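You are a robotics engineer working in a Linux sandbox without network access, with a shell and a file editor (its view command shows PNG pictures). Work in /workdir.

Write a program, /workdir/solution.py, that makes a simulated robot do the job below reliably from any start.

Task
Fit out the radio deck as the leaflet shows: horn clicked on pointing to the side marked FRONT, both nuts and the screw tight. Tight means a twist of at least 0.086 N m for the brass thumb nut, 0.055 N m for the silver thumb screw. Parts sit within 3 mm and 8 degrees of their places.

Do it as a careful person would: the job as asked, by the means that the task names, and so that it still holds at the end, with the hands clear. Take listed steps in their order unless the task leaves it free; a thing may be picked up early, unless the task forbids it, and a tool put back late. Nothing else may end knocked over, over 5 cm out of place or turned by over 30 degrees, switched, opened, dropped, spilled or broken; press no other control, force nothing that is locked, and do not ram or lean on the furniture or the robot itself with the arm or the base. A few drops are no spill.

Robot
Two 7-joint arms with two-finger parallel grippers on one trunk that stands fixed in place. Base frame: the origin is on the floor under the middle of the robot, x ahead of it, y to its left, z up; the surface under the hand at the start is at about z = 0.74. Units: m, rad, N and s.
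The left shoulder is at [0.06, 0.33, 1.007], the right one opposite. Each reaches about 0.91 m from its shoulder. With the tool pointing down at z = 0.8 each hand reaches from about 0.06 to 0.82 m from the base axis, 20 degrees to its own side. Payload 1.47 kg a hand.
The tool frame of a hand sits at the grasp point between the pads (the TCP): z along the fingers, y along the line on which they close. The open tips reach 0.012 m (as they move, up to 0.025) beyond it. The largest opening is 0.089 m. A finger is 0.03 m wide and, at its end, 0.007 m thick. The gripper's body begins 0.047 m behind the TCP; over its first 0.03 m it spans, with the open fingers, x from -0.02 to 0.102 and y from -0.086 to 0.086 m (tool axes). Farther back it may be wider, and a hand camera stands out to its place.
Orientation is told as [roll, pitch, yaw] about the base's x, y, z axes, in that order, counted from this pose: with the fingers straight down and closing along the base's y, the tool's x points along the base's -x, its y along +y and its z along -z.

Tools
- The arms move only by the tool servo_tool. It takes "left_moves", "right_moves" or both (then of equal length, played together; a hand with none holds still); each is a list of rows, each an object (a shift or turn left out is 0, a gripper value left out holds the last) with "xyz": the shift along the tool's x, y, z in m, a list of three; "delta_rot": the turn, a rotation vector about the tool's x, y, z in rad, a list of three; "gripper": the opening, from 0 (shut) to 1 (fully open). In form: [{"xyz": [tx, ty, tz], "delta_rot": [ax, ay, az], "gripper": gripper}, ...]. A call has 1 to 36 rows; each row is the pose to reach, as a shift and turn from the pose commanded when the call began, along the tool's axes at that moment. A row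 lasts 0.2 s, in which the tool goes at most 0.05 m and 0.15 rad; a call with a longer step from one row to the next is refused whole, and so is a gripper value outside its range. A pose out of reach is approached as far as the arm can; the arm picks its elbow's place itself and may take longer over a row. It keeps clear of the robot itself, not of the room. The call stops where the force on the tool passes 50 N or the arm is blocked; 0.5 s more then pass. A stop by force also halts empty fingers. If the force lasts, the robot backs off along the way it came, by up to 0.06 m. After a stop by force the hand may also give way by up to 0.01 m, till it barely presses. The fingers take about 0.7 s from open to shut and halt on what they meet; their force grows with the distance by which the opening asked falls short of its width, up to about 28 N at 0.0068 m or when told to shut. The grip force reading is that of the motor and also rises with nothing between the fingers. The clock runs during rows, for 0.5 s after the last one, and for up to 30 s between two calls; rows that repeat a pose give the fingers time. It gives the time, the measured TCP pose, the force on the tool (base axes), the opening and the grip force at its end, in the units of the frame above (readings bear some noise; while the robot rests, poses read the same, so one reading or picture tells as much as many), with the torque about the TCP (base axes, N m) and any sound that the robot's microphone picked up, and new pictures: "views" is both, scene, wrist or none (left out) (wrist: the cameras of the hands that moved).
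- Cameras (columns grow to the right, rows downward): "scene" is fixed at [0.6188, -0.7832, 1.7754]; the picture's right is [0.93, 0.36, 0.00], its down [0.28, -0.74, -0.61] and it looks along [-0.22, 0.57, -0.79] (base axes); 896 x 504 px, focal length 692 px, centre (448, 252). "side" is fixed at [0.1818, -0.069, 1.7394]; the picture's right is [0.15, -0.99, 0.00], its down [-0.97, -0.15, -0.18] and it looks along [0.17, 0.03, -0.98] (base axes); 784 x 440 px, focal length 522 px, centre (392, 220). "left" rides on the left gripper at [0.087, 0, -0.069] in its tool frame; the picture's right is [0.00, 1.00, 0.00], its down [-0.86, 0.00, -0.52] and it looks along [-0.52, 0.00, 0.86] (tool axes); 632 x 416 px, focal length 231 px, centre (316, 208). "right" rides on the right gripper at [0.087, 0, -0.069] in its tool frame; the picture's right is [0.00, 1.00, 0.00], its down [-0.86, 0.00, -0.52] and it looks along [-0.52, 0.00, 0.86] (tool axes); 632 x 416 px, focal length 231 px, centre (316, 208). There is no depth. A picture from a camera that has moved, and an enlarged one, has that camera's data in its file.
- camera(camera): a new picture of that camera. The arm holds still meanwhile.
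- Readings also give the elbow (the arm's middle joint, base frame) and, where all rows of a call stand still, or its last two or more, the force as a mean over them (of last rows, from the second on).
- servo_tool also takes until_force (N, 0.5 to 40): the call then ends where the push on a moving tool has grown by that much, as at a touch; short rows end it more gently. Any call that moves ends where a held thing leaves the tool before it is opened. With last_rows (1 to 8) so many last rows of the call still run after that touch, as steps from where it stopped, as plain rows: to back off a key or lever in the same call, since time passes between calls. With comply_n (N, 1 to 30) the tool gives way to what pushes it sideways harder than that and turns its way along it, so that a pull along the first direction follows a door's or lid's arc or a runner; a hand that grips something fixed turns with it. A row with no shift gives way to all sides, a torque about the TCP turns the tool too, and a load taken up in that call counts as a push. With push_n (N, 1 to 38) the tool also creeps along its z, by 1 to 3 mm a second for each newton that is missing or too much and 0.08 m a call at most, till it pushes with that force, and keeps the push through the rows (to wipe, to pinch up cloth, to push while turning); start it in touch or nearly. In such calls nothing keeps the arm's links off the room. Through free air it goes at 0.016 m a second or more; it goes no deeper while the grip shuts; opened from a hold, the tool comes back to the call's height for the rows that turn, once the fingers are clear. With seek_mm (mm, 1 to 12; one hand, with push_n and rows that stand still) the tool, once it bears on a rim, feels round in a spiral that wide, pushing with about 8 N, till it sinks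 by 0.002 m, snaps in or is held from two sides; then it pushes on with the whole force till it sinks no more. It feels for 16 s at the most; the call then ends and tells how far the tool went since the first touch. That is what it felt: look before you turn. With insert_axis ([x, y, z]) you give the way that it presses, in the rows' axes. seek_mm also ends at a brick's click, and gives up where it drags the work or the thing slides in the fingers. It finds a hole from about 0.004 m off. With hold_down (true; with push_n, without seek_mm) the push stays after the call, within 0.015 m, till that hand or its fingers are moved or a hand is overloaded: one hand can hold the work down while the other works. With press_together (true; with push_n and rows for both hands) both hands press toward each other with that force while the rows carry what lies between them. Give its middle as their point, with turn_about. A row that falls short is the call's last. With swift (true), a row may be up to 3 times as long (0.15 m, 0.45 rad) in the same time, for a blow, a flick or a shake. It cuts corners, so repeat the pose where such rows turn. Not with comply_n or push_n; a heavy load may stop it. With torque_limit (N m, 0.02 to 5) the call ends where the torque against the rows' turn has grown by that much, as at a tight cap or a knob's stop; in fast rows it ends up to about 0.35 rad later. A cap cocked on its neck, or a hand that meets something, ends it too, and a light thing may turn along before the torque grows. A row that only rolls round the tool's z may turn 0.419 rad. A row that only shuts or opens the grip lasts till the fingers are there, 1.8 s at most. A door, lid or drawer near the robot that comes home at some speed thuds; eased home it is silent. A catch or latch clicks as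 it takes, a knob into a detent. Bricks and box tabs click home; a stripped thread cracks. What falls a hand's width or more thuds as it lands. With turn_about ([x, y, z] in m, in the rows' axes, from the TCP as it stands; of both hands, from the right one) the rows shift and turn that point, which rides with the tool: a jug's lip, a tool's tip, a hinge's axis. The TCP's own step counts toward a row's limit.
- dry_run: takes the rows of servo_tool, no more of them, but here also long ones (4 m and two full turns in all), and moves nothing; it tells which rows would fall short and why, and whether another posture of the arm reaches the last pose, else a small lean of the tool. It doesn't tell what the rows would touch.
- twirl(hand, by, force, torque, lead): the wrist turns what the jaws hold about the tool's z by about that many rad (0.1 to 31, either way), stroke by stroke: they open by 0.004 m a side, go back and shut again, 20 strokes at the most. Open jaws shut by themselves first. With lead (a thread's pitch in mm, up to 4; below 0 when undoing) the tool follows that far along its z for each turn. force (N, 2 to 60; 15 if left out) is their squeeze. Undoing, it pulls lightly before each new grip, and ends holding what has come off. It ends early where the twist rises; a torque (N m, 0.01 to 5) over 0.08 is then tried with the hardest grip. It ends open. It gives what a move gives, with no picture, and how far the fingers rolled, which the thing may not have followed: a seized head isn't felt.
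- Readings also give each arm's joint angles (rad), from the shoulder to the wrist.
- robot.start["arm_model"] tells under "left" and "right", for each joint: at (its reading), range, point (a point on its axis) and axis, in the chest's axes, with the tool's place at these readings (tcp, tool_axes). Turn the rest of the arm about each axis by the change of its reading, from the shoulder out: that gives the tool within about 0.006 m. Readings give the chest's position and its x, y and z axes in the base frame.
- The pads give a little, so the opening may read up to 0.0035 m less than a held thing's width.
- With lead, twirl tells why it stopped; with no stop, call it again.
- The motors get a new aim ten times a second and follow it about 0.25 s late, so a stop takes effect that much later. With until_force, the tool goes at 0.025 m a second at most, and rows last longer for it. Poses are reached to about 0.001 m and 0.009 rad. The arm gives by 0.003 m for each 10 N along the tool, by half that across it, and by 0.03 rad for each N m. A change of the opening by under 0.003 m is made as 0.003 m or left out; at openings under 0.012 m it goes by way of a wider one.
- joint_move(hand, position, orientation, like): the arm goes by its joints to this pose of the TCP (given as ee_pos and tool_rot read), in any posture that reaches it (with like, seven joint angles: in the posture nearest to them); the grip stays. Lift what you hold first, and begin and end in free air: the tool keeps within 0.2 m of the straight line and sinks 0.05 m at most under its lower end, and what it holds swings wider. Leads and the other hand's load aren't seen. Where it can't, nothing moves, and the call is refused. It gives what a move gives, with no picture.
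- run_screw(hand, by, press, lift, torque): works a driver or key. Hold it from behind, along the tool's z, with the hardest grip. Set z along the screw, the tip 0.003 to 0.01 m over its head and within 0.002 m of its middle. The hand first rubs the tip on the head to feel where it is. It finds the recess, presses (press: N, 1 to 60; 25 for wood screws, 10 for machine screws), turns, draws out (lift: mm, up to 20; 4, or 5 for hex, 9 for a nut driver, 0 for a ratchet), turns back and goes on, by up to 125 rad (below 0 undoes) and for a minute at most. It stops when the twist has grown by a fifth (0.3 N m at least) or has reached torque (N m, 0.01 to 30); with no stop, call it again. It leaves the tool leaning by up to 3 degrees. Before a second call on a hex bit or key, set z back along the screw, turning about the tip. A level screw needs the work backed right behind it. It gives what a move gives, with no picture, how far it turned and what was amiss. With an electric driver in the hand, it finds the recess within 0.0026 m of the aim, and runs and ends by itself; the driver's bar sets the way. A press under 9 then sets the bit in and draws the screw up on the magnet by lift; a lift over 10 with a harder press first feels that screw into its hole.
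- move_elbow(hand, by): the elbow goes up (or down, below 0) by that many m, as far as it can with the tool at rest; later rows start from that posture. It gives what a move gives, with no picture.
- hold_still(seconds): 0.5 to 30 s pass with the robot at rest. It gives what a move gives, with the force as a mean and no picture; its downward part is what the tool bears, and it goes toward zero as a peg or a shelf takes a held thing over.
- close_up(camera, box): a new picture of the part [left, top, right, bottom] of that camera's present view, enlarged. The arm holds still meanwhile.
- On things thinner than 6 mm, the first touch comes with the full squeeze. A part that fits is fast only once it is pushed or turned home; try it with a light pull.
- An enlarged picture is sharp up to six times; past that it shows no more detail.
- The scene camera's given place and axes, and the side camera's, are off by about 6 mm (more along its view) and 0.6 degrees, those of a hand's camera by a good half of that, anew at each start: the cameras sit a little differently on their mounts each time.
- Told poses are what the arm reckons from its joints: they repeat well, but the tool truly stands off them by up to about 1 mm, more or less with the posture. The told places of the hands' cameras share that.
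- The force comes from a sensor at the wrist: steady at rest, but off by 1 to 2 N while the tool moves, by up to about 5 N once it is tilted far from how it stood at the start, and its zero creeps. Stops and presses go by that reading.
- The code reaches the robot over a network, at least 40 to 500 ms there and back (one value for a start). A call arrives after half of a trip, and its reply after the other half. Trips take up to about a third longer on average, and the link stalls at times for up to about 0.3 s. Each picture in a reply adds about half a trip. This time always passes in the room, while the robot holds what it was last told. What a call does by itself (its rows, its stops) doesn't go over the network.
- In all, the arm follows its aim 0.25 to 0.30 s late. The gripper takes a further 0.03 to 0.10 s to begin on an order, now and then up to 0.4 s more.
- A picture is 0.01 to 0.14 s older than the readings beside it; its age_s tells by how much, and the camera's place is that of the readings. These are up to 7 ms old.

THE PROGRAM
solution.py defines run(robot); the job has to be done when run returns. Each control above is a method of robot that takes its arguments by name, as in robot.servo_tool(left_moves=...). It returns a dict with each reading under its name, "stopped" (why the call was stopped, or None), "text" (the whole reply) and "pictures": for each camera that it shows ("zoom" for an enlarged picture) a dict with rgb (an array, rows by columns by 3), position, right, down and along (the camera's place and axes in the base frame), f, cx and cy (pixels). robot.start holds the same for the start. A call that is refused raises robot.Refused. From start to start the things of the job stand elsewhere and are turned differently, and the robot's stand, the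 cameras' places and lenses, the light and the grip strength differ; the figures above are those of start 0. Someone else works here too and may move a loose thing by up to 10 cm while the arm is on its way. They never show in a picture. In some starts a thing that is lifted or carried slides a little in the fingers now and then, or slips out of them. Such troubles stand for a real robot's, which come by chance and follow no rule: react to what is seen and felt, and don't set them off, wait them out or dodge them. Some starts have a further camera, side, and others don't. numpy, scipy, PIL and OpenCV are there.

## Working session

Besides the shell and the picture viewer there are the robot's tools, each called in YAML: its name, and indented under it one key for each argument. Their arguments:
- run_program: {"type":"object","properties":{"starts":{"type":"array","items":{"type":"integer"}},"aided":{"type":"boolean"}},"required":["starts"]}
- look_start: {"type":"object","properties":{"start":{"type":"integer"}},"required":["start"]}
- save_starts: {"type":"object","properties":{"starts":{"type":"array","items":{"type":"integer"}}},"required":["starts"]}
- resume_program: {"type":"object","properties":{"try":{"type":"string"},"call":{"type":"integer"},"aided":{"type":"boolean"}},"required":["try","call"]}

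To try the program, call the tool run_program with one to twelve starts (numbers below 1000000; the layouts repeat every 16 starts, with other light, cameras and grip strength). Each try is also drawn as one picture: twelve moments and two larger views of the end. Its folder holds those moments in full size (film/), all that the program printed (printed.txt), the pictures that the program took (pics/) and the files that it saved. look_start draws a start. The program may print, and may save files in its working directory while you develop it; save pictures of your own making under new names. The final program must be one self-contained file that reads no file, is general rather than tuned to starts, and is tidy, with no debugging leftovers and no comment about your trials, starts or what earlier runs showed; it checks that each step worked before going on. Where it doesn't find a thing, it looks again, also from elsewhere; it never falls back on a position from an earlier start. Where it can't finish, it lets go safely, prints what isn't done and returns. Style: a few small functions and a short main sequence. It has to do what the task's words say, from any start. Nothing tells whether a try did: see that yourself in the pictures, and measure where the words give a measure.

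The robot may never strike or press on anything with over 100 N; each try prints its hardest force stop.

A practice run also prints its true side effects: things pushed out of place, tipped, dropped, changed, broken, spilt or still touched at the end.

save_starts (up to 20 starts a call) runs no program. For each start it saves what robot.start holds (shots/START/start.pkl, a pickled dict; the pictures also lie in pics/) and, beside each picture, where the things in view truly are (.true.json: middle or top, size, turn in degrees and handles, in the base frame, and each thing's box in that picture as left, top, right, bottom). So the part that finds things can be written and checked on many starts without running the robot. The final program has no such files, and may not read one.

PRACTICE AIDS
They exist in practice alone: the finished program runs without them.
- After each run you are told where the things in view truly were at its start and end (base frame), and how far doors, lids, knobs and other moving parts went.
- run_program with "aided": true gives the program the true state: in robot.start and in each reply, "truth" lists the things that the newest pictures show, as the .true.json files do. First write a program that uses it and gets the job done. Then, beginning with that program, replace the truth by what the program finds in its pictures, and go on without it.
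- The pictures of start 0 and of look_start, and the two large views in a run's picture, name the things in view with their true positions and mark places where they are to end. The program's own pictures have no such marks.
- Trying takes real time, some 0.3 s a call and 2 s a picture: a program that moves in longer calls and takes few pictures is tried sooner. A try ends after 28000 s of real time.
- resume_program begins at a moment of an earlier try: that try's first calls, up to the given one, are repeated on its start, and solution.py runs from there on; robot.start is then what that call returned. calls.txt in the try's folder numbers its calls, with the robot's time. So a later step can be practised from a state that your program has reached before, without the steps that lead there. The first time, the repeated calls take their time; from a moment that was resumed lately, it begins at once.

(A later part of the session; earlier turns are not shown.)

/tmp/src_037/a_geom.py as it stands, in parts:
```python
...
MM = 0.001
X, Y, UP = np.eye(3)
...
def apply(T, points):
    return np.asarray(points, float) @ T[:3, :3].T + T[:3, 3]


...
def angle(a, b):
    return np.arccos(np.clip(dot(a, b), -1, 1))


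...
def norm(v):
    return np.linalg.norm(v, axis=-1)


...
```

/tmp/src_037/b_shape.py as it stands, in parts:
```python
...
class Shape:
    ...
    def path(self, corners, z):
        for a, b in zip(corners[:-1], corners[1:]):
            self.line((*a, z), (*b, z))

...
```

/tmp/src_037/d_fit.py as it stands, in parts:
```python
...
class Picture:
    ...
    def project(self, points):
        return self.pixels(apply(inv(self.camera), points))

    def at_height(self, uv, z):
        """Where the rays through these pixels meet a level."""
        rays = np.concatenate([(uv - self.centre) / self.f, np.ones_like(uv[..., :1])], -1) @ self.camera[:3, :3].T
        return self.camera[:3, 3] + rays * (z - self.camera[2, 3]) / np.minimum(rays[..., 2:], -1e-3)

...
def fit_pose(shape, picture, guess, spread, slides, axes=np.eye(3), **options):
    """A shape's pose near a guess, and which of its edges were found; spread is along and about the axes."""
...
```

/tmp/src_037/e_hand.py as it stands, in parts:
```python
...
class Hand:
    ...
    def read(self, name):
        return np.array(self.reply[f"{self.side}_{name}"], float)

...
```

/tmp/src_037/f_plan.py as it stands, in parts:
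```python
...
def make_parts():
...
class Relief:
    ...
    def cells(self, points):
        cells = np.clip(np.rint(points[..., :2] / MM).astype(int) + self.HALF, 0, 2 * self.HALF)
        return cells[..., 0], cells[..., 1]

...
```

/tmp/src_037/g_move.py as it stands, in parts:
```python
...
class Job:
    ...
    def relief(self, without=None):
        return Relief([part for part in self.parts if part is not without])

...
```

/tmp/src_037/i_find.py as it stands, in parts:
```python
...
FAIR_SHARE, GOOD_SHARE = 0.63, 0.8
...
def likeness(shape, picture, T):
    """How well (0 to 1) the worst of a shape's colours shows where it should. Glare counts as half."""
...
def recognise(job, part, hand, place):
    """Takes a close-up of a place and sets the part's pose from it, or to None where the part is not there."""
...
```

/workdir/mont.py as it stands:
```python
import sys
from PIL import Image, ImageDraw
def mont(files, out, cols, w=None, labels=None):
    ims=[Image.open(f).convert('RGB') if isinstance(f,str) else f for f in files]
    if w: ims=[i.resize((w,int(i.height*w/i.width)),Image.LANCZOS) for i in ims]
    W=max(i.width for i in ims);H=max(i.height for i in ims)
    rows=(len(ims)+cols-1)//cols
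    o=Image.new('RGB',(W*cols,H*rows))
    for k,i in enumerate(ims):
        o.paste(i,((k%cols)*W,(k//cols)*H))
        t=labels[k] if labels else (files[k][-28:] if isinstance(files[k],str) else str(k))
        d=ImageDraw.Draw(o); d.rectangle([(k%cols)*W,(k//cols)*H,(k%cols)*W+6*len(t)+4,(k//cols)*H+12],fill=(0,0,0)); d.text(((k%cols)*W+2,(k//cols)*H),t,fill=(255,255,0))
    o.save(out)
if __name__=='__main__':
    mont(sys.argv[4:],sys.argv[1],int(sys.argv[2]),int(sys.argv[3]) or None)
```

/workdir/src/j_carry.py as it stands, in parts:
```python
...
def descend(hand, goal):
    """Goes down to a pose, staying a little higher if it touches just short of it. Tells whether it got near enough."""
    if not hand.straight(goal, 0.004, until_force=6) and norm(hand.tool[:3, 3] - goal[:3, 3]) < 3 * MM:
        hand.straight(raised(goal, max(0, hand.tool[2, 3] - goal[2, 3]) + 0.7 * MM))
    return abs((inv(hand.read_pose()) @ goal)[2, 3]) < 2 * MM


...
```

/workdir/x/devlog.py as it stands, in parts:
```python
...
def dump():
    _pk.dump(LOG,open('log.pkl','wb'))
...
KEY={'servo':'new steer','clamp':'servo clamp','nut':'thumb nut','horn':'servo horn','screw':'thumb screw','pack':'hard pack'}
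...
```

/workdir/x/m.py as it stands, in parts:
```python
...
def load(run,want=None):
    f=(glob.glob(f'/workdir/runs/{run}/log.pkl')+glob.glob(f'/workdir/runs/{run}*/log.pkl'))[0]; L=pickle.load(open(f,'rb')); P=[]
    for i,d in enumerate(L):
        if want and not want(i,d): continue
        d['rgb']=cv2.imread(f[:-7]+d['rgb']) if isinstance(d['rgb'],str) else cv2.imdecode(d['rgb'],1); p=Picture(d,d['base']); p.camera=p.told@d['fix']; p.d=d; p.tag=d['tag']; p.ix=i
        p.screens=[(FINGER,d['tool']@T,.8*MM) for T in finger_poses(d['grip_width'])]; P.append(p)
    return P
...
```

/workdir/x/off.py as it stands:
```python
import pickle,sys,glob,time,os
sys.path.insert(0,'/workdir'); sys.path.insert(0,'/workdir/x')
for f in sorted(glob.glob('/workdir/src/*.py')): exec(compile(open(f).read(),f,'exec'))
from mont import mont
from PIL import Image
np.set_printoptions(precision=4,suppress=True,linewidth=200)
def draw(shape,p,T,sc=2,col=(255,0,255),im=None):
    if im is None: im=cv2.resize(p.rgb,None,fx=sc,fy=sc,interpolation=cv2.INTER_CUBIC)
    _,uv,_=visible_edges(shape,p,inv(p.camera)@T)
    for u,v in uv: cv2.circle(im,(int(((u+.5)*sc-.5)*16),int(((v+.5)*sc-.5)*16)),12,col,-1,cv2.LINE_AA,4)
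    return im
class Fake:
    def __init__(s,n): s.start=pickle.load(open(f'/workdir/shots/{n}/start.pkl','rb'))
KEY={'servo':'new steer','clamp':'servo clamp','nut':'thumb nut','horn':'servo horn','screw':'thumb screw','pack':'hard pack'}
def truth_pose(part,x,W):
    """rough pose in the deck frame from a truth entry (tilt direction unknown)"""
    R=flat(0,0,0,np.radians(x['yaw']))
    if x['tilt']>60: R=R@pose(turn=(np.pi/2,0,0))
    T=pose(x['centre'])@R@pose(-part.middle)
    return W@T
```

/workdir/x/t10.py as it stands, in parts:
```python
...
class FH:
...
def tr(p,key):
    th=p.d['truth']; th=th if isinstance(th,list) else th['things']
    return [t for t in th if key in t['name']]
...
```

View /workdir/v/a.png

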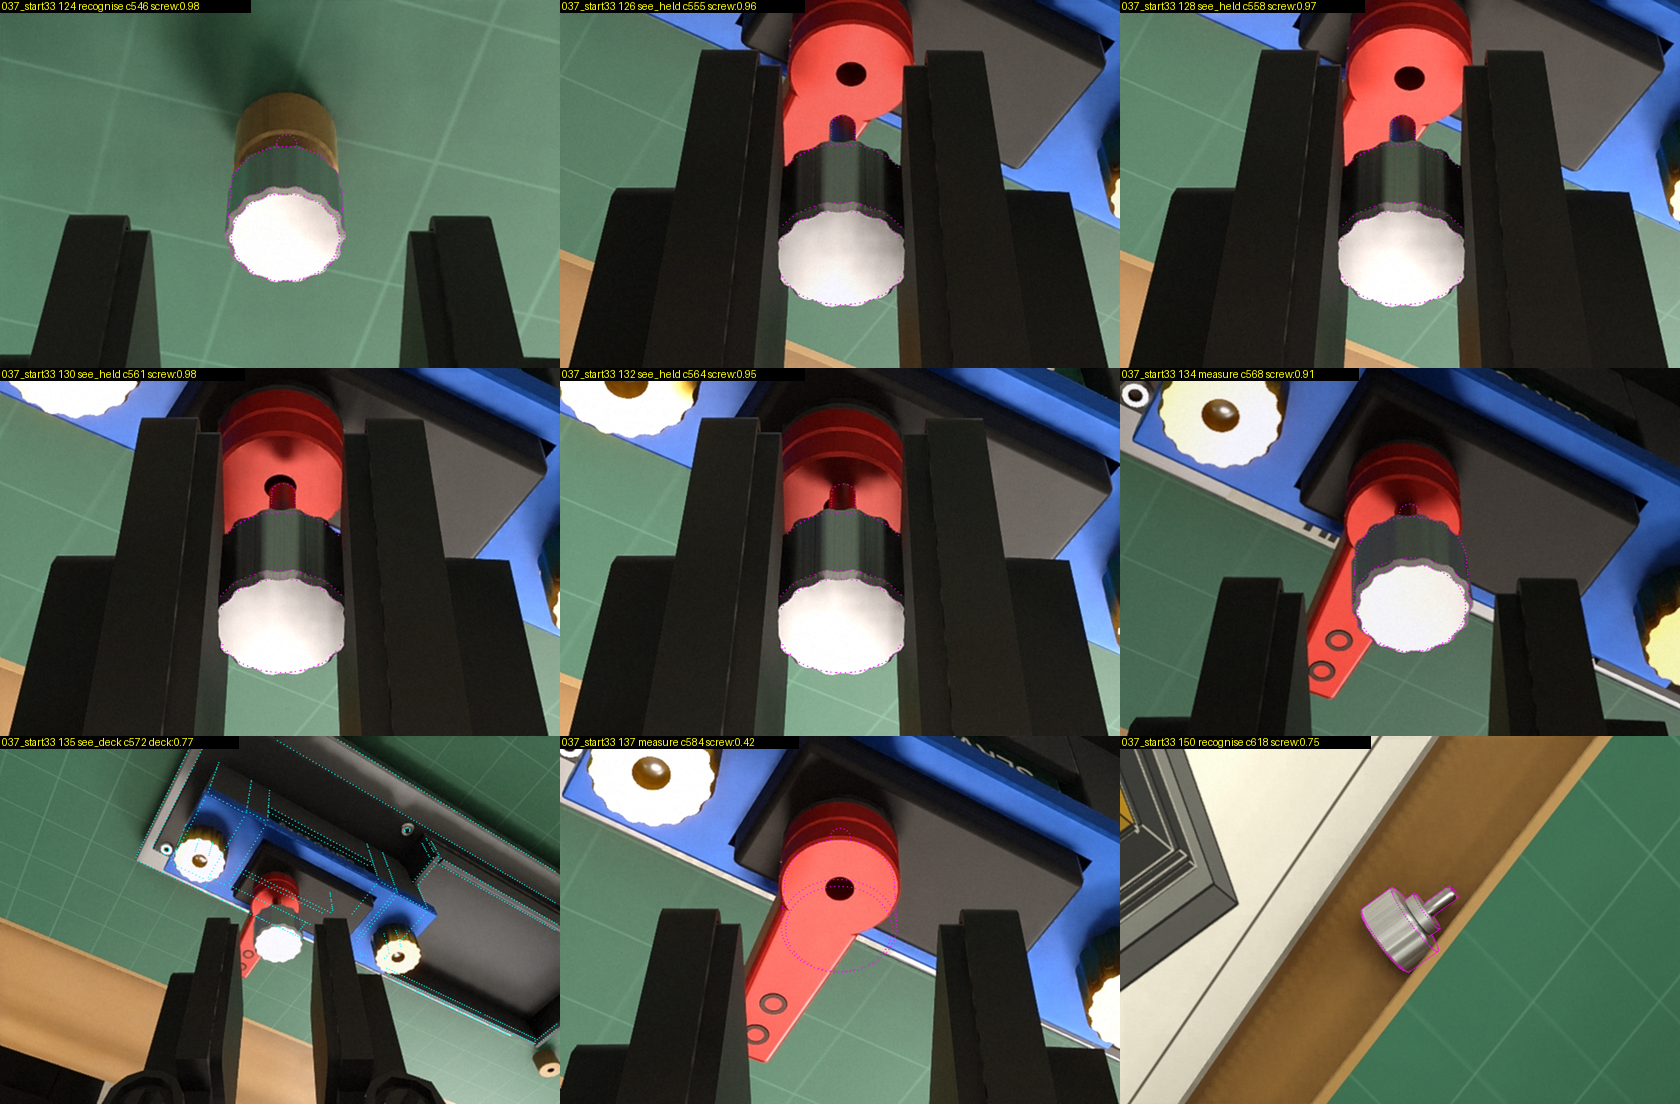

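```bash
cd /workdir && for d in runs/037_* runs/034_*; do echo "${d##*/}: $(sed -n '/SNAP to_screw/,/SNAP to_pack/p' $d/full.txt | grep -B3 -m1 '^measure' | grep -v 'part \[1\|^take\|tool \[' | sed -e 's/ T \[[^]]*\]//; s/stopped in row//; s/(right hand)//; s/(left hand)//; s/\[[0-9]*\] t [0-9.]*//; s/until_force/uf/; s/true-est \[[^]]*\]//; s/measure \[[0-9]*\] screw//; s/  */ /g; s/the \(right\|left\) tool went since the first touch//' | tail -3 | tr '\n' '|' | cut -c1-330)"; done
```

```text
037_start27:  uf part [-58.7 -3.1 63.4] F [-0.1 1.8 -0.8] w 0.0119 9 : touch| uf part [-58.3 0.3 60.8] F [-0.4 1.5 -0.9] w 0.0119 3 : touch| est [-57.79 0.37 60.39] r[ -0.1 -0.1 -90.2] | yaw 11 tilt 0 #144|
037_start28:  uf part [-57.7 -3.8 64. ] F [-0.1 -0.4 1.1] w 0.012 8 : touch| uf part [-58. 0.2 60.2] F [ 0.1 -0.4 1.2] w 0.012 3 : touch| est [-57.68 0.44 60.51] r[ 0. -0.1 -75.2] | yaw 26 tilt 0 #121|
037_start29:  uf part [-58.7 -4.2 63.9] F [-1.1 -0.5 0.9] w 0.0119 8 : touch| uf part [-58.7 -0.3 61. ] F [-0.9 -0.3 0.9] w 0.0119 3 : touch| est [-58.22 -0.29 60.66] r[ -0.1 -0.2 -90.2] | yaw -12 tilt 0 #124|
037_start30:  uf part [-57.9 -4.1 63.6] F [1.6 1.9 3.1] w 0.0125 8 : touch| uf part [-58.5 -0.1 59.3] F [1.4 2.1 2. ] w 0.0125 3 : touch| est [-58.86 0.48 60.03] r[-0. 0. 89.6] | yaw 167 tilt 0 #146|
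037_start31:  uf part [-57.7 -5.1 64.4] F [-0.9 -0.4 0.2] w 0.0119 7 : touch| uf part [-57.9 -0.6 61.5] F [-0.9 -0.1 0. ] w 0.0119 3 : touch| est [-57.82 -0.14 60.52] r[ -0.2 -0.2 -74.9] | yaw 27 tilt 0 #109|
037_start32:  uf part [-57.6 -3.5 63.3] F [-0.4 -0.8 -0.3] w 0.012 8 : touch| uf part [-58.7 0.3 58.6] F [-0.3 1. -2. ] w 0.012 3 : touch| est [-57.66 0.76 60.18] r[ -0.2 -0.2 -75.3] | yaw 25 tilt 0 #142|
037_start33:  uf part [-58.4 0.7 61.8] F [-0.3 0. 0.9] w 0.012 3 : touch| est [-58.11 1.4 62.14] r[ 0.3 0.6 29.7] | yaw 15 tilt 3 #134|
037_start34:  uf part [-58.2 -3.2 64.3] F [0.1 0.1 1. ] w 0.0119 stops so far: 1, the hardest at 50 N | 7 : touch| uf part [-58.5 0.2 59.6] F [0.2 0. 0.7] w 0.0119 stops so far: 1, the hardest at 50 N | 3 : touch| est [-58.7 -0.06 60.37] r[ 0. 0. 90.2] | yaw 169 tilt 0 #142|
037_start35:  uf part [-57.9 -3.4 63. ] F [0.6 1.7 1.2] w 0.012 8 : touch| uf part [-58.1 1. 61.3] F [0.8 1.6 0.9] w 0.012 3 : touch| est [-58.75 0.79 59.77] r[ 0. 0. 74.6] | yaw 174 tilt 0 #132|
037_start36:  uf part [-57.4 -2.9 62.1] F [0.7 0.1 0. ] w 0.0119 9 : touch| uf part [-58.8 0.4 59.6] F [ 0.5 -0.1 -0.5] w 0.0119 3 : touch| est [-58.5 0.57 60.07] r[-0. 0. 90.1] | yaw -168 tilt 0 #112|
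037_start37: 
037_start7: 
034_start11:  push_n,comply_n part [-58.4 0.8 64.1] F [-0.3 0. 5. ] w 0.0119 | push_n,seek_mm part [-57.8 -0. 60.8] F [-0.6 -0.4 0.4] w 0.0119 : [-0.0002, -0.0008, -0.0035] | 10 : it sank and bears again, or is held from two sides| est [-58.15 0.51 59.94] r[-0. 0. 73.7] | yaw 175 tilt 0 #131|
034_start12:  uf part [-58.4 -3.3 64.1] F [ 0.3 0.7 -0.1] w 0.012 8 : touch| uf part [-58.6 0.4 59.5] F [ 1. 0.7 -0.4] w 0.012 | est [-58.53 0.12 60. ] r[ 0. 0.2 179.7] | yaw -79 tilt 0 #127|
034_start14:  uf part [-57.8 -3.3 63.6] F [-0.1 0.3 -0.3] w 0.0123 7 : touch| uf part [-58.5 -0.2 59.3] F [0. 0.8 0.1] w 0.0123 3 : touch| est [-58.74 0.24 59.98] r[-0.2 0.1 89.5] | yaw 160 tilt 0 #118|
034_start15:  uf part [-58.2 -3.5 62.9] F [ 0. -0.6 0.3] w 0.0121 8 : touch| uf part [-57.9 -0.6 60.8] F [ 0. -0.6 0.7] w 0.0121 3 : touch| est [-58.15 0.2 60.42] r[ -0. 0. -90.4] | yaw -10 tilt 0 #131|
034_start19:  uf part [-57.3 -3.6 64.7] F [ 0. 0.7 -0.2] w 0.0123 7 : touch| uf part [-58.3 0. 60. ] F [ 0. 0.6 -0.3] w 0.0123 | est [-58.52 0.7 59.43] r[ 0.1 0. 74.7] | yaw -175 tilt 0 #116|
034_start20:  uf part [-57.8 -4.2 63.5] F [-0.6 -0.3 0.5] w 0.0121 8 : touch| uf part [-58.9 -0.1 59.2] F [-0.7 -0.1 0.2] w 0.0121 3 : touch| est [-59.05 -0.04 60.19] r[-0.1 0.1 90.4] | yaw -169 tilt 0 #133|
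034_start23:  uf part [-58.6 -3.8 64.6] F [0.2 1.2 0. ] w 0.0122 7 : touch| uf part [-58. 0.3 60.7] F [ 0.7 1.4 -0.4] w 0.0122 | est [-57.73 0.38 60.07] r[ -0.2 -0.1 -75.5] | yaw 25 tilt 0 #133|
034_start24:  uf part [-57.6 -3.9 64.1] F [ 0.2 -0.2 0.6] w 0.0121 7 : touch| uf part [-58.2 0.1 59.3] F [ 0. 0.3 -0.7] w 0.0121 3 : touch| est [-57.58 0.66 60.61] r[ -0.1 -0.1 -89.8] | yaw -11 tilt 0 #127|
034_start25:  uf part [-58.7 0.5 62.1] F [-1.4 -0.3 0.4] w 0.0125 3 : touch| push_n,comply_n part [-59.3 -0.1 57.8] F [-2.3 0.5 5.2] w 0.0125 | est [-58.15 0.35 60.33] r[ 0.1 -0. -60. ] | yaw 16 tilt 0 #112|
034_start4:  uf part [-57.2 -3.7 62.3] F [-1.4 1.2 0.1] w 0.0119 9 : touch| uf part [-57.7 0.3 58.8] F [-1.5 1.4 -0.4] w 0.0119 3 : touch| est [-58.16 0.45 60.22] r[ 0. -0.1 90.1] | yaw -168 tilt 0 #132|
034_start7: 
034_start8:  uf part [-58.9 -3.7 63.2] F [0.2 0. 0. ] w 0.0119 8 : touch| uf part [-58.5 1.1 61. ] F [-0.3 0.2 0.2] w 0.0119 3 : touch| est [-57.78 0.49 60.45] r[ -0.1 -0.1 -90.3] | yaw -11 tilt 0 #133|
```

```bash
cd /workdir && python x/m.py 037_start37:37:41:42:43:44:46:48:49:51:81:82:85 x 4 440
```

```text
(no output)
```

View /workdir/v/a.png

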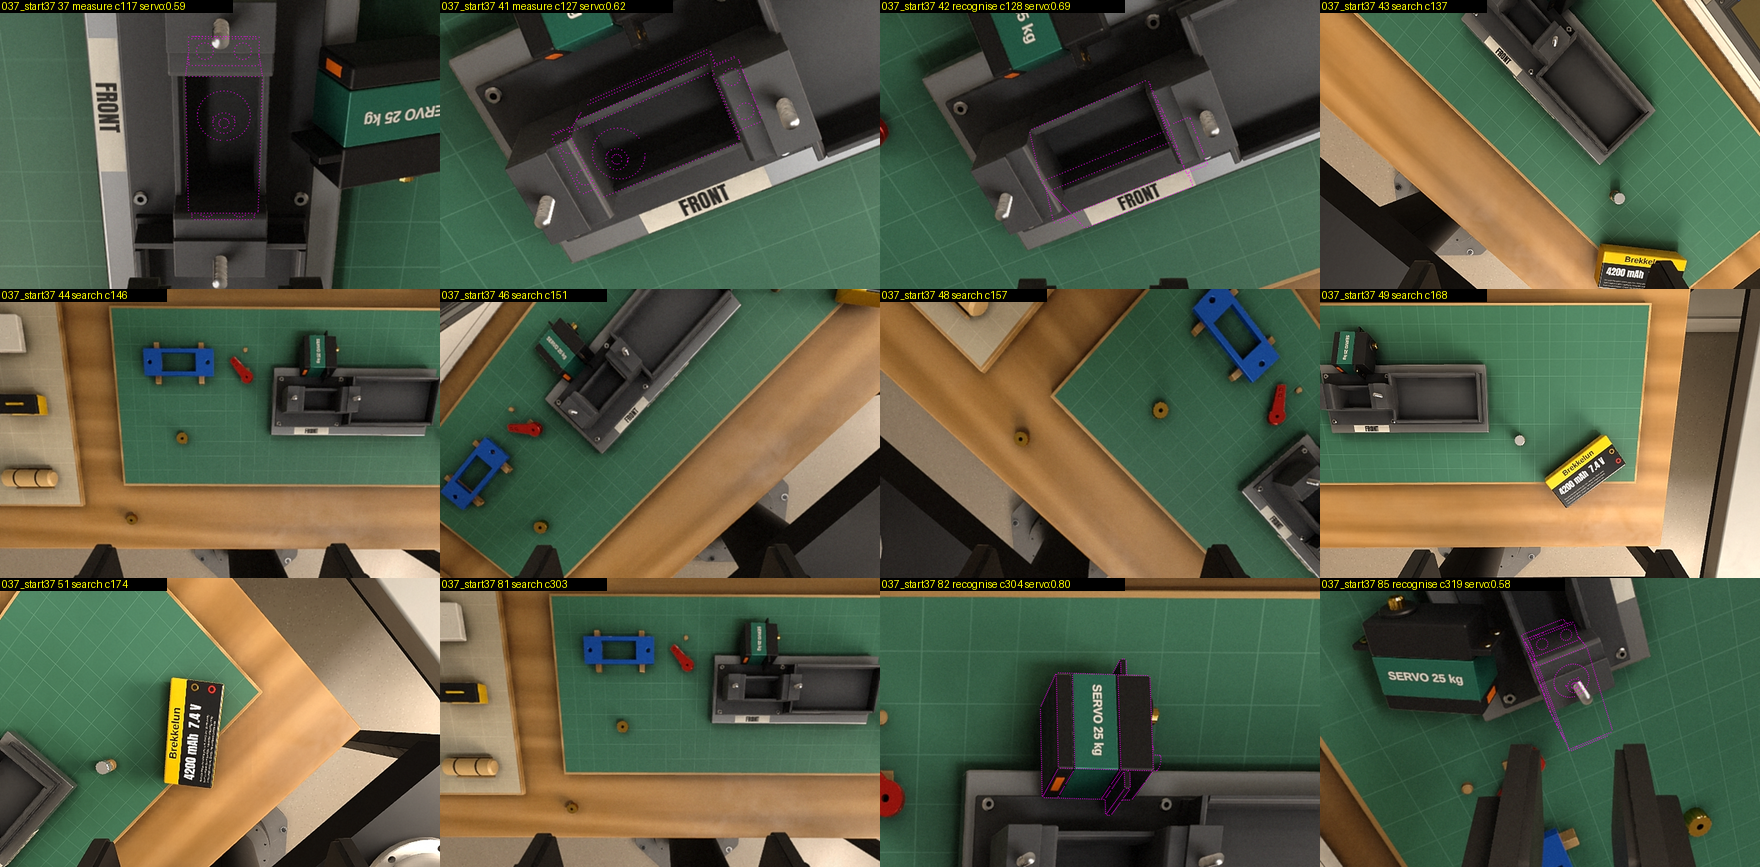

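```bash
cd /workdir && cat x/t16.py; cat x/t10.py; cat x/off.py; python x/m.py 037_start37:45:47:50:54:57:59:63:66 x 4 440
```

```text
exec(open('/workdir/x/t15.py').read())
_j=judge; SEEN=[]
def judge(part,picture,relief,guess,slack):
    r=_j(part,picture,relief,guess,slack)
    if r[2] is not None: SEEN.append((round(r[0]),round(r[1],2),round(float(likeness(part.shape,picture,r[2])),2),int(np.degrees(angle(r[2][:3,2],UP))),(apply(r[2],part.middle)*1e3).round().tolist()))
    return r
for a in sys.argv[1:]:
    run,i,name=a.split(':'); SEEN.clear(); replay(run,int(i),name); print(a); seen=set()
    for s in sorted(SEEN,reverse=True):
        if s[3]//45 not in seen: print('   ',s); seen.add(s[3]//45)
"""t10.py runs-glob mode(tilted|all|absent) : offline recognise on logged close-ups"""
exec(open('/workdir/x/m.py').read().split("if __name__")[0])
class FH:
    def __init__(s,p): s.p=p
    def picture(s,*a): return s.p
def tr(p,key):
    th=p.d['truth']; th=th if isinstance(th,list) else th['things']
    return [t for t in th if key in t['name']]
def one(run):
    out=[]; ims=[]; lab=[]
    for p in load(run,lambda i,d:d['tag']=='recognise' and d['fits'] and d['truth'] is not None):
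        name=p.d['fits'][0][0]; job=Job.__new__(Job); job.parts=make_parts()
        for q,(n,T,s) in zip(job.parts,p.d['parts']): q.pose=T
        part=[q for q in job.parts if q.name==name][0]; part.pose=None
        if len(sys.argv)>3 and name.split()[-1] not in sys.argv[3].split(','): continue
        ts=tr(p,KEY[name.split()[-1]]); t=min(ts,key=lambda t:norm(p.project(apply(p.d['base'],t['centre']))-p.size/2)) if ts else None
        c=apply(p.d['base'],t['centre']) if t else None
        there=t is not None and norm(p.project(c)-p.size/2)<110
        kind='absent' if not there else 'tilted' if 3<t['tilt']<75 else 'plain'
        if kind not in sys.argv[2].split(','): continue
        place=p.at_height(p.size/2,part.middle[2])
        t0=time.time(); recognise(job,part,FH(p),place); dt=time.time()-t0
        if part.pose is None: o='NONE'; im=cv2.resize(p.rgb,None,fx=2,fy=2)
        else:
            T=inv(p.d['base'])@part.pose; im=draw(part.shape,p,part.pose)
            o=f"e{((part.place-c)*1e3).round(0)} yaw{np.degrees(wrap(yaw_of(T)-np.radians(t['yaw']))):.0f} tilt{np.degrees(angle(T[:3,2],UP)):.0f}/{t['tilt']}" if t else 'FALSE'
        out.append(f"{run} #{p.ix} {name} {kind} {o} {dt:.1f}s"); ims.append(Image.fromarray(im).resize((480,316))); lab.append(f'{run} {p.ix} {o}')
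    return out,ims,lab
if __name__=='__main__':
    import multiprocessing as mp
    cv2.setNumThreads(1)
    runs=sorted(os.path.basename(os.path.dirname(f)) for g in sys.argv[1].split(',') for f in glob.glob(f'/workdir/runs/{g}/log.pkl'))
    R=mp.Pool(2).map(one,runs,1)
    print('\n'.join(o for r in R for o in r[0]))
    ims=[i for r in R for i in r[1]][:24]
    if ims: mont(ims,'/workdir/v/a.png',4,480,labels=[l for r in R for l in r[2]][:24])
import pickle,sys,glob,time,os
sys.path.insert(0,'/workdir'); sys.path.insert(0,'/workdir/x')
for f in sorted(glob.glob('/workdir/src/*.py')): exec(compile(open(f).read(),f,'exec'))
from mont import mont
from PIL import Image
np.set_printoptions(precision=4,suppress=True,linewidth=200)
def draw(shape,p,T,sc=2,col=(255,0,255),im=None):
    if im is None: im=cv2.resize(p.rgb,None,fx=sc,fy=sc,interpolation=cv2.INTER_CUBIC)
    _,uv,_=visible_edges(shape,p,inv(p.camera)@T)
    for u,v in uv: cv2.circle(im,(int(((u+.5)*sc-.5)*16),int(((v+.5)*sc-.5)*16)),12,col,-1,cv2.LINE_AA,4)
    return im
class Fake:
    def __init__(s,n): s.start=pickle.load(open(f'/workdir/shots/{n}/start.pkl','rb'))
KEY={'servo':'new steer','clamp':'servo clamp','nut':'thumb nut','horn':'servo horn','screw':'thumb screw','pack':'hard pack'}
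def truth_pose(part,x,W):
    """rough pose in the deck frame from a truth entry (tilt direction unknown)"""
    R=flat(0,0,0,np.radians(x['yaw']))
    if x['tilt']>60: R=R@pose(turn=(np.pi/2,0,0))
    T=pose(x['centre'])@R@pose(-part.middle)
    return W@T
```

View /workdir/v/a.png

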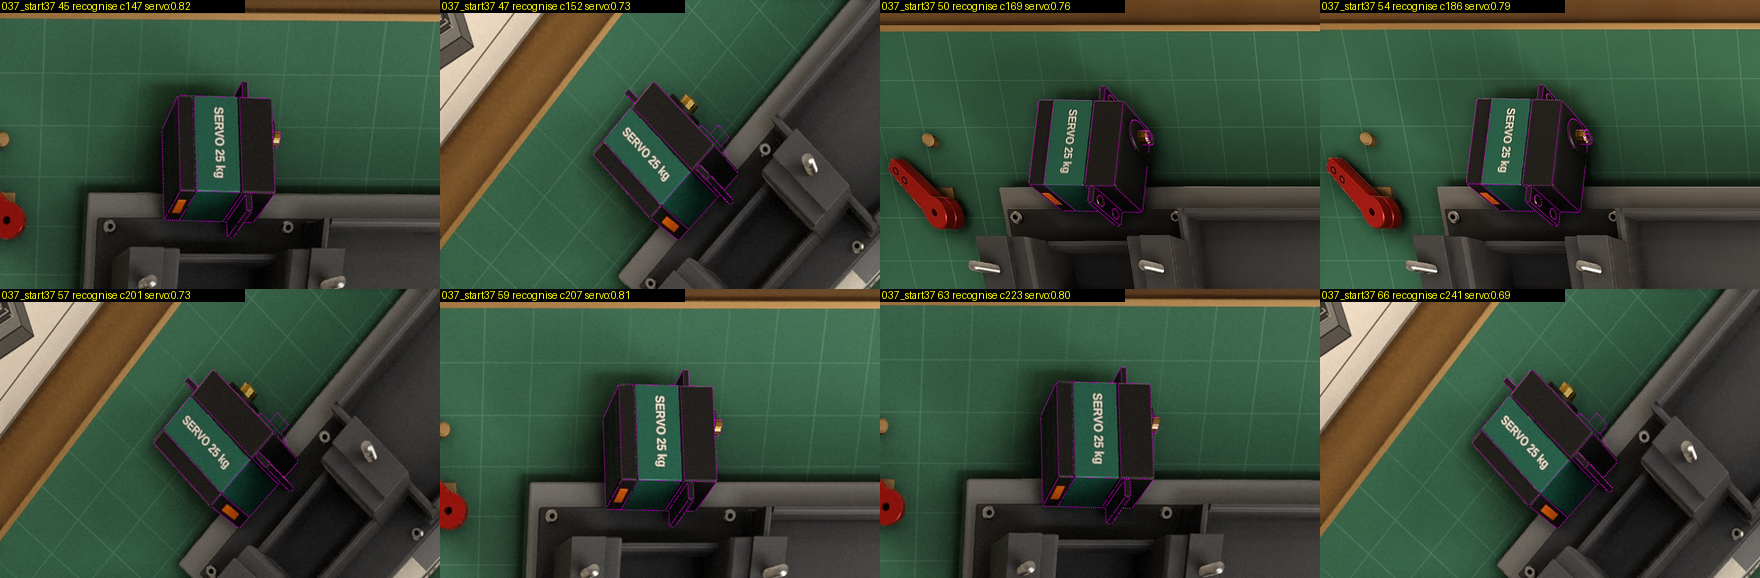

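```bash
cd /workdir && cat x/t15.py
```

```text
"""t15.py run:index:part ... : replays recognise and plan on logged pictures"""
exec(open('/workdir/x/t12.py').read())
exec(open('/workdir/x/t8.py').read().split("if __name__")[0].split('\n',1)[1])
def replay(run,i,name,place=None):
    L=pickle.load(open(f'/workdir/runs/{run}/log.pkl','rb')); d=L[i]
    job=restore(f"{run}/snap_to_{name}.pkl")
    for q,(n,T,s) in zip(job.parts,d['parts']): q.pose,q.seated=T,s
    part=[q for q in job.parts if q.name.startswith(name)][0]
    p=pic(f'/workdir/runs/{run}',d,part)
    class FH:
        def picture(s,*a): return p
    before=part.pose
    recognise(job,part,FH(),part.place if before is not None else p.at_height(p.size/2.,part.middle[2]))
    return job,part,d,p,before
if __name__=='__main__' and sys.argv[0].endswith('t15.py'):
  ims=[]
  for a in sys.argv[1:]:
    run,i,name=a.split(':'); job,part,d,p,before=replay(run,int(i),name); T=part.pose
    if T is None: print(a,'not found'); ims.append(p.rgb); continue
    ims.append(draw(part.shape,p,T,1)); relief=job.relief(without=part)
    print(a,d['tag'],'before',show(before) if before is not None else None,'now',show(T),err(d,part,T),'gap %.1f'%(1e3*relief.gap(relief.low,T,part.shape.points)),end=' -> ')
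    try: h,g,goal,seated=plan(job.hands,relief,part); print(h.side,desc(g),seated)
    except TypeError as e: print('no plan')
  ims+=[0*ims[0]]*(-len(ims)%3); Image.fromarray(np.vstack([np.hstack(ims[k:k+3]) for k in range(0,len(ims),3)])).save('/workdir/v/a.png')
```

```bash
cd /workdir && cat > x/t19.py <<'E'
"""t19.py runs : all candidate fits with a fair share that the plausibility rejects, true or false"""
exec(open('/workdir/x/t10.py').read().split("def one")[0])
REC=[]
def judge(part,picture,relief,guess,slack):
    T, found = fit_pose(part.shape, picture, guess, (0.005, 0.005, 0.004 * slack, 0.1 * slack, 0.1 * slack, 0.15), (3,))
    like, gap = likeness(part.shape, picture, T), relief.gap(relief.low, T, part.shape.points)
    odd = int(T[2, 2] < (-0.7 if part.name == "screw" else 0.7)) + int(relief.exact[relief.cells(T[:3, 3])] > 0.01)
    plausible = 1 - 0.06 * slack - 0.15 * odd - min(0.25, 30 * max(0, abs(gap) - 2 * MM))
    if len(found)>=40 and found.mean()>.6 and like>.2: REC.append((T,found.mean(),like,odd,slack,gap,plausible,len(found)))
    if found.mean() * plausible < FAIR_SHARE or len(found) < 40 or like < 0.25: return 0, 0, None
    return (found.sum() - 0.7 * (~found).sum()) * (1 + like) * plausible, found.mean(), T
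def one(run):
    out=[]
    for p in load(run,lambda i,d:d['tag']=='recognise' and d['fits'] and d['truth'] is not None):
        name=p.d['fits'][0][0]; job=Job.__new__(Job); job.parts=make_parts()
        for q,(n,T,s) in zip(job.parts,p.d['parts']): q.pose=T
        part=[q for q in job.parts if q.name==name][0]; part.pose=None
        ts=tr(p,KEY[name.split()[-1]]); t=min(ts,key=lambda t:norm(p.project(apply(p.d['base'],t['centre']))-p.size/2)) if ts else None
        c=apply(p.d['base'],t['centre']) if t else None
        there=t is not None and norm(p.project(c)-p.size/2)<110
        if there and not (abs(c[0])<.12 and abs(c[1])<.06): continue
        REC.clear(); recognise(job,part,FH(p),p.at_height(p.size/2,part.middle[2]))
        for T,share,like,odd,slack,gap,pl,n in REC:
            ok=t is not None and norm(apply(T,part.middle)-c)<.008 and abs(np.degrees(angle(T[:3,2],UP))-t['tilt'])<12
            out.append((run,p.ix,name,there,ok,share,like,odd,slack,gap,pl,n))
    return out
if __name__=='__main__':
    import multiprocessing as mp
    cv2.setNumThreads(1)
    runs=sorted(os.path.basename(os.path.dirname(f)) for g in sys.argv[1].split(',') for f in glob.glob(f'/workdir/runs/{g}/log.pkl'))
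    R=sum(mp.Pool(2).map(one,runs,1),[]); pickle.dump(R,open('/tmp/t19.pkl','wb')); print(len(R))
E
time python x/t19.py '037_*,034_*,030_*'
```

```text
Still running in the background as job /tmp/bash_jobs.1000/6324b1eb0a1a (pid 11071).
```

```bash
cd /workdir && for s in 27 34; do sed -n '/SNAP to_first/,/SNAP to_second/p' runs/037_start$s/full.txt | cut -c1-240 | head -40; done; sed -n '/SNAP to_first/,/SNAP to_second/p' runs/037_start32/full.txt | cut -c1-240 | head -30; grep -n "hardest" runs/037_start34/full.txt | head -2 | cut -c1-250
```

```text
SNAP to_first call 160
take right lean0 spot[0. 5.] [169] first nut est [-278.94  -46.95   -0.06] r[ 0.  0. 60.] | true-est [ 1.   0.2 -1.5] yaw 104 tilt 0 #60
    until_force [171] t 369.9 tool [-279.3  -46.7   25.4] F [0.3 0.2 0.5] T [-0.02  0.04  0.  ] w 0.0235 
    until_force [173] t 374.1 part [-278.8  -46.7   25.2] F [-0.1  0.2  0.3] T [-0.02 -0.01 -0.01] w 0.0143 
    until_force [186] t 391.4 part [-13.2   0.4  55.6] F [-0.1  0.1  0.2] T [-0.05  0.01 -0.01] w 0.0143 stopped in row 3 (right hand): touch
    push_n,comply_n [187] t 394.4 part [-13.5   0.4  53.7] F [-0.3 -1.1  5.5] T [-0.01 -0.01  0.  ] w 0.0143 
measure [193] first nut est [-12.92   0.09  54.08] r[ 0.1  0.1 29.9] | true-est [ 1.1 -0.8 -1.4] yaw 74 tilt 0 #70
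    until_force [198] t 409.7 tool [-12.9   0.3  78.9] F [0.  0.5 1.5] T [-0.01 -0.02  0.  ] w 0.0187 
    torque_limit [201] t 416.0 tool [-12.6   0.3  79.1] F [-0.5 -0.5  0.5] T [-0.03 -0.02 -0.15] w 0.015 stopped in row 5 (right hand): the torque grew by the amount asked
    torque_limit [204] t 421.3 tool [-12.5   0.2  79.1] F [-0.5 -1.1  0.8] T [-0.03 -0.03 -0.01] w 0.0143 stopped in row 5 (right hand): the torque grew by the amount asked
    torque_limit [210] t 437.0 tool [-12.8   0.2  79. ] F [0.3 0.  0.8] T [ 0.02  0.07 -0.02] w 0.015 stopped in row 5 (right hand): the torque grew by the amount asked
    torque_limit [240] t 536.9 tool [-12.3   0.4  79.1] F [-0.4 -0.9  1.1] T [-0.09 -0.06  0.  ] w 0.015 stopped in row 5 (right hand): the torque grew by the amount asked
    torque_limit [243] t 542.2 tool [-12.6   0.5  79. ] F [-0.3 -2.   1.2] T [-0.08  0.    0.  ] w 0.015 stopped in row 4 (right hand): the torque grew by the amount asked
    torque_limit [255] t 578.2 tool [-12.9  -0.1  79. ] F [ 0.4 -1.1  0.4] T [-0.05  0.05 -0.02] w 0.015 stopped in row 4 (right hand): the torque grew by the amount asked
    torque_limit [258] t 583.4 tool [-13.    0.2  79.1] F [-0.5 -1.   0.7] T [-0.11  0.01 -0.01] w 0.015 stopped in row 5 (right hand): the torque grew by the amount asked
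    torque_limit [261] t 588.6 tool [-12.8   0.   78.9] F [ 0.2 -0.3  0.6] T [-0.01  0.05  0.  ] w 0.015 stopped in row 5 (right hand): the torque grew by the amount asked
    twirl [264] t 598.1 tool [-13.2  -0.3  78.9] F [0.2 0.5 0.2] T [-0.07  0.01 -0.01] w 0.0228 fingers rolled: 0.593 | strokes: 1
measure [269] first nut est [-12.81   0.04  49.31] r[ 0.2 -0.2 29.9] | true-est [ 1.4 -0.4 -0.9] yaw 132 tilt 0 #73
first nut: it does not come tight
    until_force [276] t 615.3 tool [-13.1  -0.3  78.9] F [0.  0.4 0.6] T [-0.06 -0.01  0.  ] w 0.0187 
    torque_limit [279] t 622.2 tool [-13.2   0.2  78.9] F [0.9 1.2 0.3] T [-0.04 -0.03 -0.02] w 0.015 stopped in row 6 (right hand): the torque grew by the amount asked
    torque_limit [282] t 629.3 tool [-13.2   0.2  79.2] F [-0.1  0.5  0.3] T [-0.03  0.01 -0.07] w 0.0143 stopped in row 5 (right hand): the torque grew by the amount asked
    torque_limit [285] t 635.0 tool [-13.3   0.1  78.9] F [-0.4  0.   0.9] T [-0.02  0.07 -0.07] w 0.0143 stopped in row 4 (right hand): the torque grew by the amount asked
    twirl [288] t 652.0 tool [-12.9   0.3  79.3] F [0.2 0.4 0.6] T [-0.06  0.01  0.  ] w 0.0235 fingers rolled: 0.314 | strokes: 2 | stopped: the twist at the wrist rose to the torque asked for
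measure [293] first nut est [-12.71   0.03  49.19] r[ 0.2 -0.2 29.9] | true-est [ 1.4 -0.5 -0.6] yaw 42 tilt 0 #76
SNAP to_second call 293
SNAP to_first call 191
take left lean0 spot[0. 5.] [195] first nut est [-270.03  -45.33   -0.06] r[ -0.  -0. 165.] | true-est [ 1.2  0.1 -0.7] yaw 0 tilt 0 #74
    until_force [197] t 378.2 tool [-269.9  -45.7   25.6] F [0.2 0.1 0. ] T [-0.04  0.04  0.  ] w 0.024 
    until_force [199] t 381.5 part [-270.   -45.    25.1] F [-0.1 -0.4 -0.3] T [0.03 0.01 0.  ] w 0.0143 
    until_force [212] t 393.4 part [-13.4   0.2  55. ] F [ 0.4 -0.4  0.4] T [0.06 0.08 0.  ] w 0.0143 stopped in row 4 (left hand): touch
    push_n,comply_n [213] t 396.1 part [-13.1   0.5  54.9] F [-0.2  0.   4.7] T [0.13 0.08 0.  ] w 0.0143 
measure [219] first nut est [-12.88   0.22  53.68] r[ -0.1  -0.1 150.1] | true-est [ 0.8 -0.3 -0.4] yaw -15 tilt 0 #84
    until_force [224] t 406.4 tool [-13.3  -0.2  78.9] F [ 0.  -0.2  0.4] T [ 0.02  0.01 -0.01] w 0.0189 
    torque_limit [227] t 413.7 tool [-12.   -0.4  78.9] F [-0.5 -1.4 -0.2] T [ 0.05  0.09 -0.02] w 0.0149 stopped in row 15 (left hand): the torque grew by the amount asked
   [251 t483.9] servo_tool stopped=stopped in row 15 (left hand): the force on the tool passed its limit at 50 N (the readings are from after the stop); the commanded pose is now the measured one
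    torque_limit [251] t 483.9 tool [-15.1  -0.5  78.8] F [-2.5  0.7  1.2] T [0.12 0.06 0.01] w 0.0149 stops so far: 1, the hardest at 50 N | stopped in row 15 (left hand): the force on the tool passed its limit at 50 N (the readings are fr
    twirl [269] t 542.5 tool [-13.2   0.6  78.9] F [ 0.5 -0.3  0. ] T [0.02 0.08 0.  ] w 0.0227 stops so far: 1, the hardest at 50 N | fingers rolled: 0.593 | strokes: 1
measure [274] first nut est [-12.88  -0.13  50.1 ] r[ -0.5   0.1 150.1] | true-est [ 0.7 -0.3  0.1] yaw 134 tilt 0 #87
first nut: it does not come tight
    until_force [281] t 554.6 tool [-12.9   0.1  78.8] F [ 0.5 -0.7 -0.2] T [0.06 0.06 0.01] w 0.0189 stops so far: 1, the hardest at 50 N
    torque_limit [293] t 589.2 tool [-13.2  -0.2  79.4] F [ 0.8 -0.4  0.1] T [ 0.03  0.06 -0.05] w 0.0143 stops so far: 1, the hardest at 50 N | stopped in row 10 (left hand): the torque grew by the amount asked
    torque_limit [296] t 594.3 tool [-12.9  -0.3  78.9] F [-0.6 -0.1  0.4] T [ 0.03  0.02 -0.01] w 0.0149 stops so far: 1, the hardest at 50 N | stopped in row 3 (left hand): the torque grew by the amount asked
    torque_limit [299] t 598.0 tool [-13.6   0.3  79. ] F [ 0.4 -0.4  0.1] T [-0.03  0.04 -0.02] w 0.0149 stops so far: 1, the hardest at 50 N | stopped in row 3 (left hand): the torque grew by the amount asked
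    twirl [302] t 612.7 tool [-12.9   0.1  79.3] F [ 0.1 -0.3  0. ] T [0.02 0.02 0.01] w 0.0227 stops so far: 1, the hardest at 50 N | fingers rolled: 0.017 | strokes: 2 | stopped: the twist at the wrist rose to the torque asked for
measure [307] first nut est [-12.79   0.37  49.68] r[  0.1  -0.1 150.1] | true-est [ 0.8 -0.5 -0.5] yaw -33 tilt 0 #90
SNAP to_second call 307
SNAP to_first call 206
take right lean0 spot[0. 5.] [215] first nut est [-270.01  -45.06   -0.06] r[-0.  0. 60.] | true-est [ 0.1  0.8 -0.9] yaw -0 tilt 0 #79
    until_force [217] t 435.6 tool [-269.9  -45.7   25. ] F [-0.2 -0.4  0.3] T [ 0.07 -0.03  0.01] w 0.024 
    until_force [219] t 439.1 part [-270.2  -44.5   26.1] F [-0.4 -0.3 -0.1] T [ 0.06 -0.07  0.  ] w 0.0149 
    until_force [231] t 451.3 part [-12.8   0.1  54. ] F [-0.3 -0.7  0.5] T [ 0.13 -0.08  0.01] w 0.0149 stopped in row 4 (right hand): touch
measure [236] first nut est [-12.9    0.18  53.91] r[ 0.1  0.2 30. ] | true-est [ 0.1  0.8 -0.6] yaw -30 tilt 0 #89
    until_force [241] t 461.9 tool [-13.2   0.1  79. ] F [-1.2 -0.8  1.4] T [ 0.07 -0.06  0.03] w 0.0187 
    torque_limit [244] t 467.2 tool [-12.1  -0.1  79.2] F [ 0.6 -0.3  1.2] T [ 0.09 -0.1   0.02] w 0.0144 stopped in row 5 (right hand): the torque grew by the amount asked
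    torque_limit [250] t 481.4 tool [-13.8   0.2  79.1] F [-0.1 -0.4  0.4] T [ 0.04 -0.08  0.02] w 0.0149 stopped in row 5 (right hand): the torque grew by the amount asked
    torque_limit [253] t 485.9 tool [-11.5   0.   79.4] F [-1.5 -2.6  1.3] T [ 0.03 -0.13 -0.01] w 0.0149 stopped in row 5 (right hand): the torque grew by the amount asked
    torque_limit [256] t 490.3 tool [-12.7  -0.1  79.1] F [ 0.6 -2.2  1.5] T [-0.01 -0.12  0.01] w 0.0144 stopped in row 4 (right hand): the torque grew by the amount asked
    twirl [259] t 499.6 tool [-13.6   0.3  79. ] F [-0.4 -0.4  0.1] T [ 0.07 -0.08  0.01] w 0.024 fingers rolled: 0.593 | strokes: 1
measure [264] first nut est [-12.82   0.27  53.65] r[ 0.1  0.1 30. ] | true-est [ 0.1  0.6 -1.2] yaw 73 tilt 0 #92
measure [269] first nut est [-13.03   0.01  53.15] r[-0.3  0.2 30. ] | true-est [ 0.2  0.6 -1. ] yaw 73 tilt 0 #94
measure [274] first nut est [-12.86   0.29  53.6 ] r[ 0.   0.2 30. ] | true-est [ 0.3  0.6 -1.3] yaw 73 tilt 0 #96
first nut: it is not all the way down
    until_force [281] t 526.8 tool [-13.5  -0.4  79.2] F [-0.3 -0.6  0.3] T [ 0.1  -0.08  0.  ] w 0.0187 
    torque_limit [320] t 648.7 tool [-12.5   0.2  79. ] F [-0.2  0.2 -0.3] T [ 0.   -0.03 -0.04] w 0.0149 stopped in row 14 (right hand): the torque grew by the amount asked
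    torque_limit [323] t 655.0 tool [-13.2  -0.1  79.3] F [-0.8  0.4 -0.1] T [ 0.   -0.08 -0.04] w 0.0144 stopped in row 4 (right hand): the torque grew by the amount asked
    torque_limit [326] t 659.0 tool [-13.    0.   79.2] F [-1.2 -0.8  0.5] T [ 0.1  -0.02 -0.05] w 0.0144 stopped in row 4 (right hand): the torque grew by the amount asked
    twirl [329] t 675.1 tool [-12.4  -0.7  78.9] F [-0.5 -0.3 -0.1] T [ 0.05 -0.06  0.01] w 0.0228 fingers rolled: 0.244 | strokes: 2 | stopped: the twist at the wrist rose to the torque asked for
measure [334] first nut est [-12.84   0.51  50.15] r[ 0.2 -0.3 30. ] | true-est [ 0.5  0.4 -0.8] yaw -45 tilt 0 #99
SNAP to_second call 334
38:    torque_limit [251] t 483.9 tool [-15.1  -0.5  78.8] F [-2.5  0.7  1.2] T [0.12 0.06 0.01] w 0.0149 stops so far: 1, the hardest at 50 N | stopped in row 15 (left hand): the force on the tool passed its limit at 50 N (the readings are from afte
39:    twirl [269] t 542.5 tool [-13.2   0.6  78.9] F [ 0.5 -0.3  0. ] T [0.02 0.08 0.  ] w 0.0227 stops so far: 1, the hardest at 50 N | fingers rolled: 0.593 | strokes: 1
```

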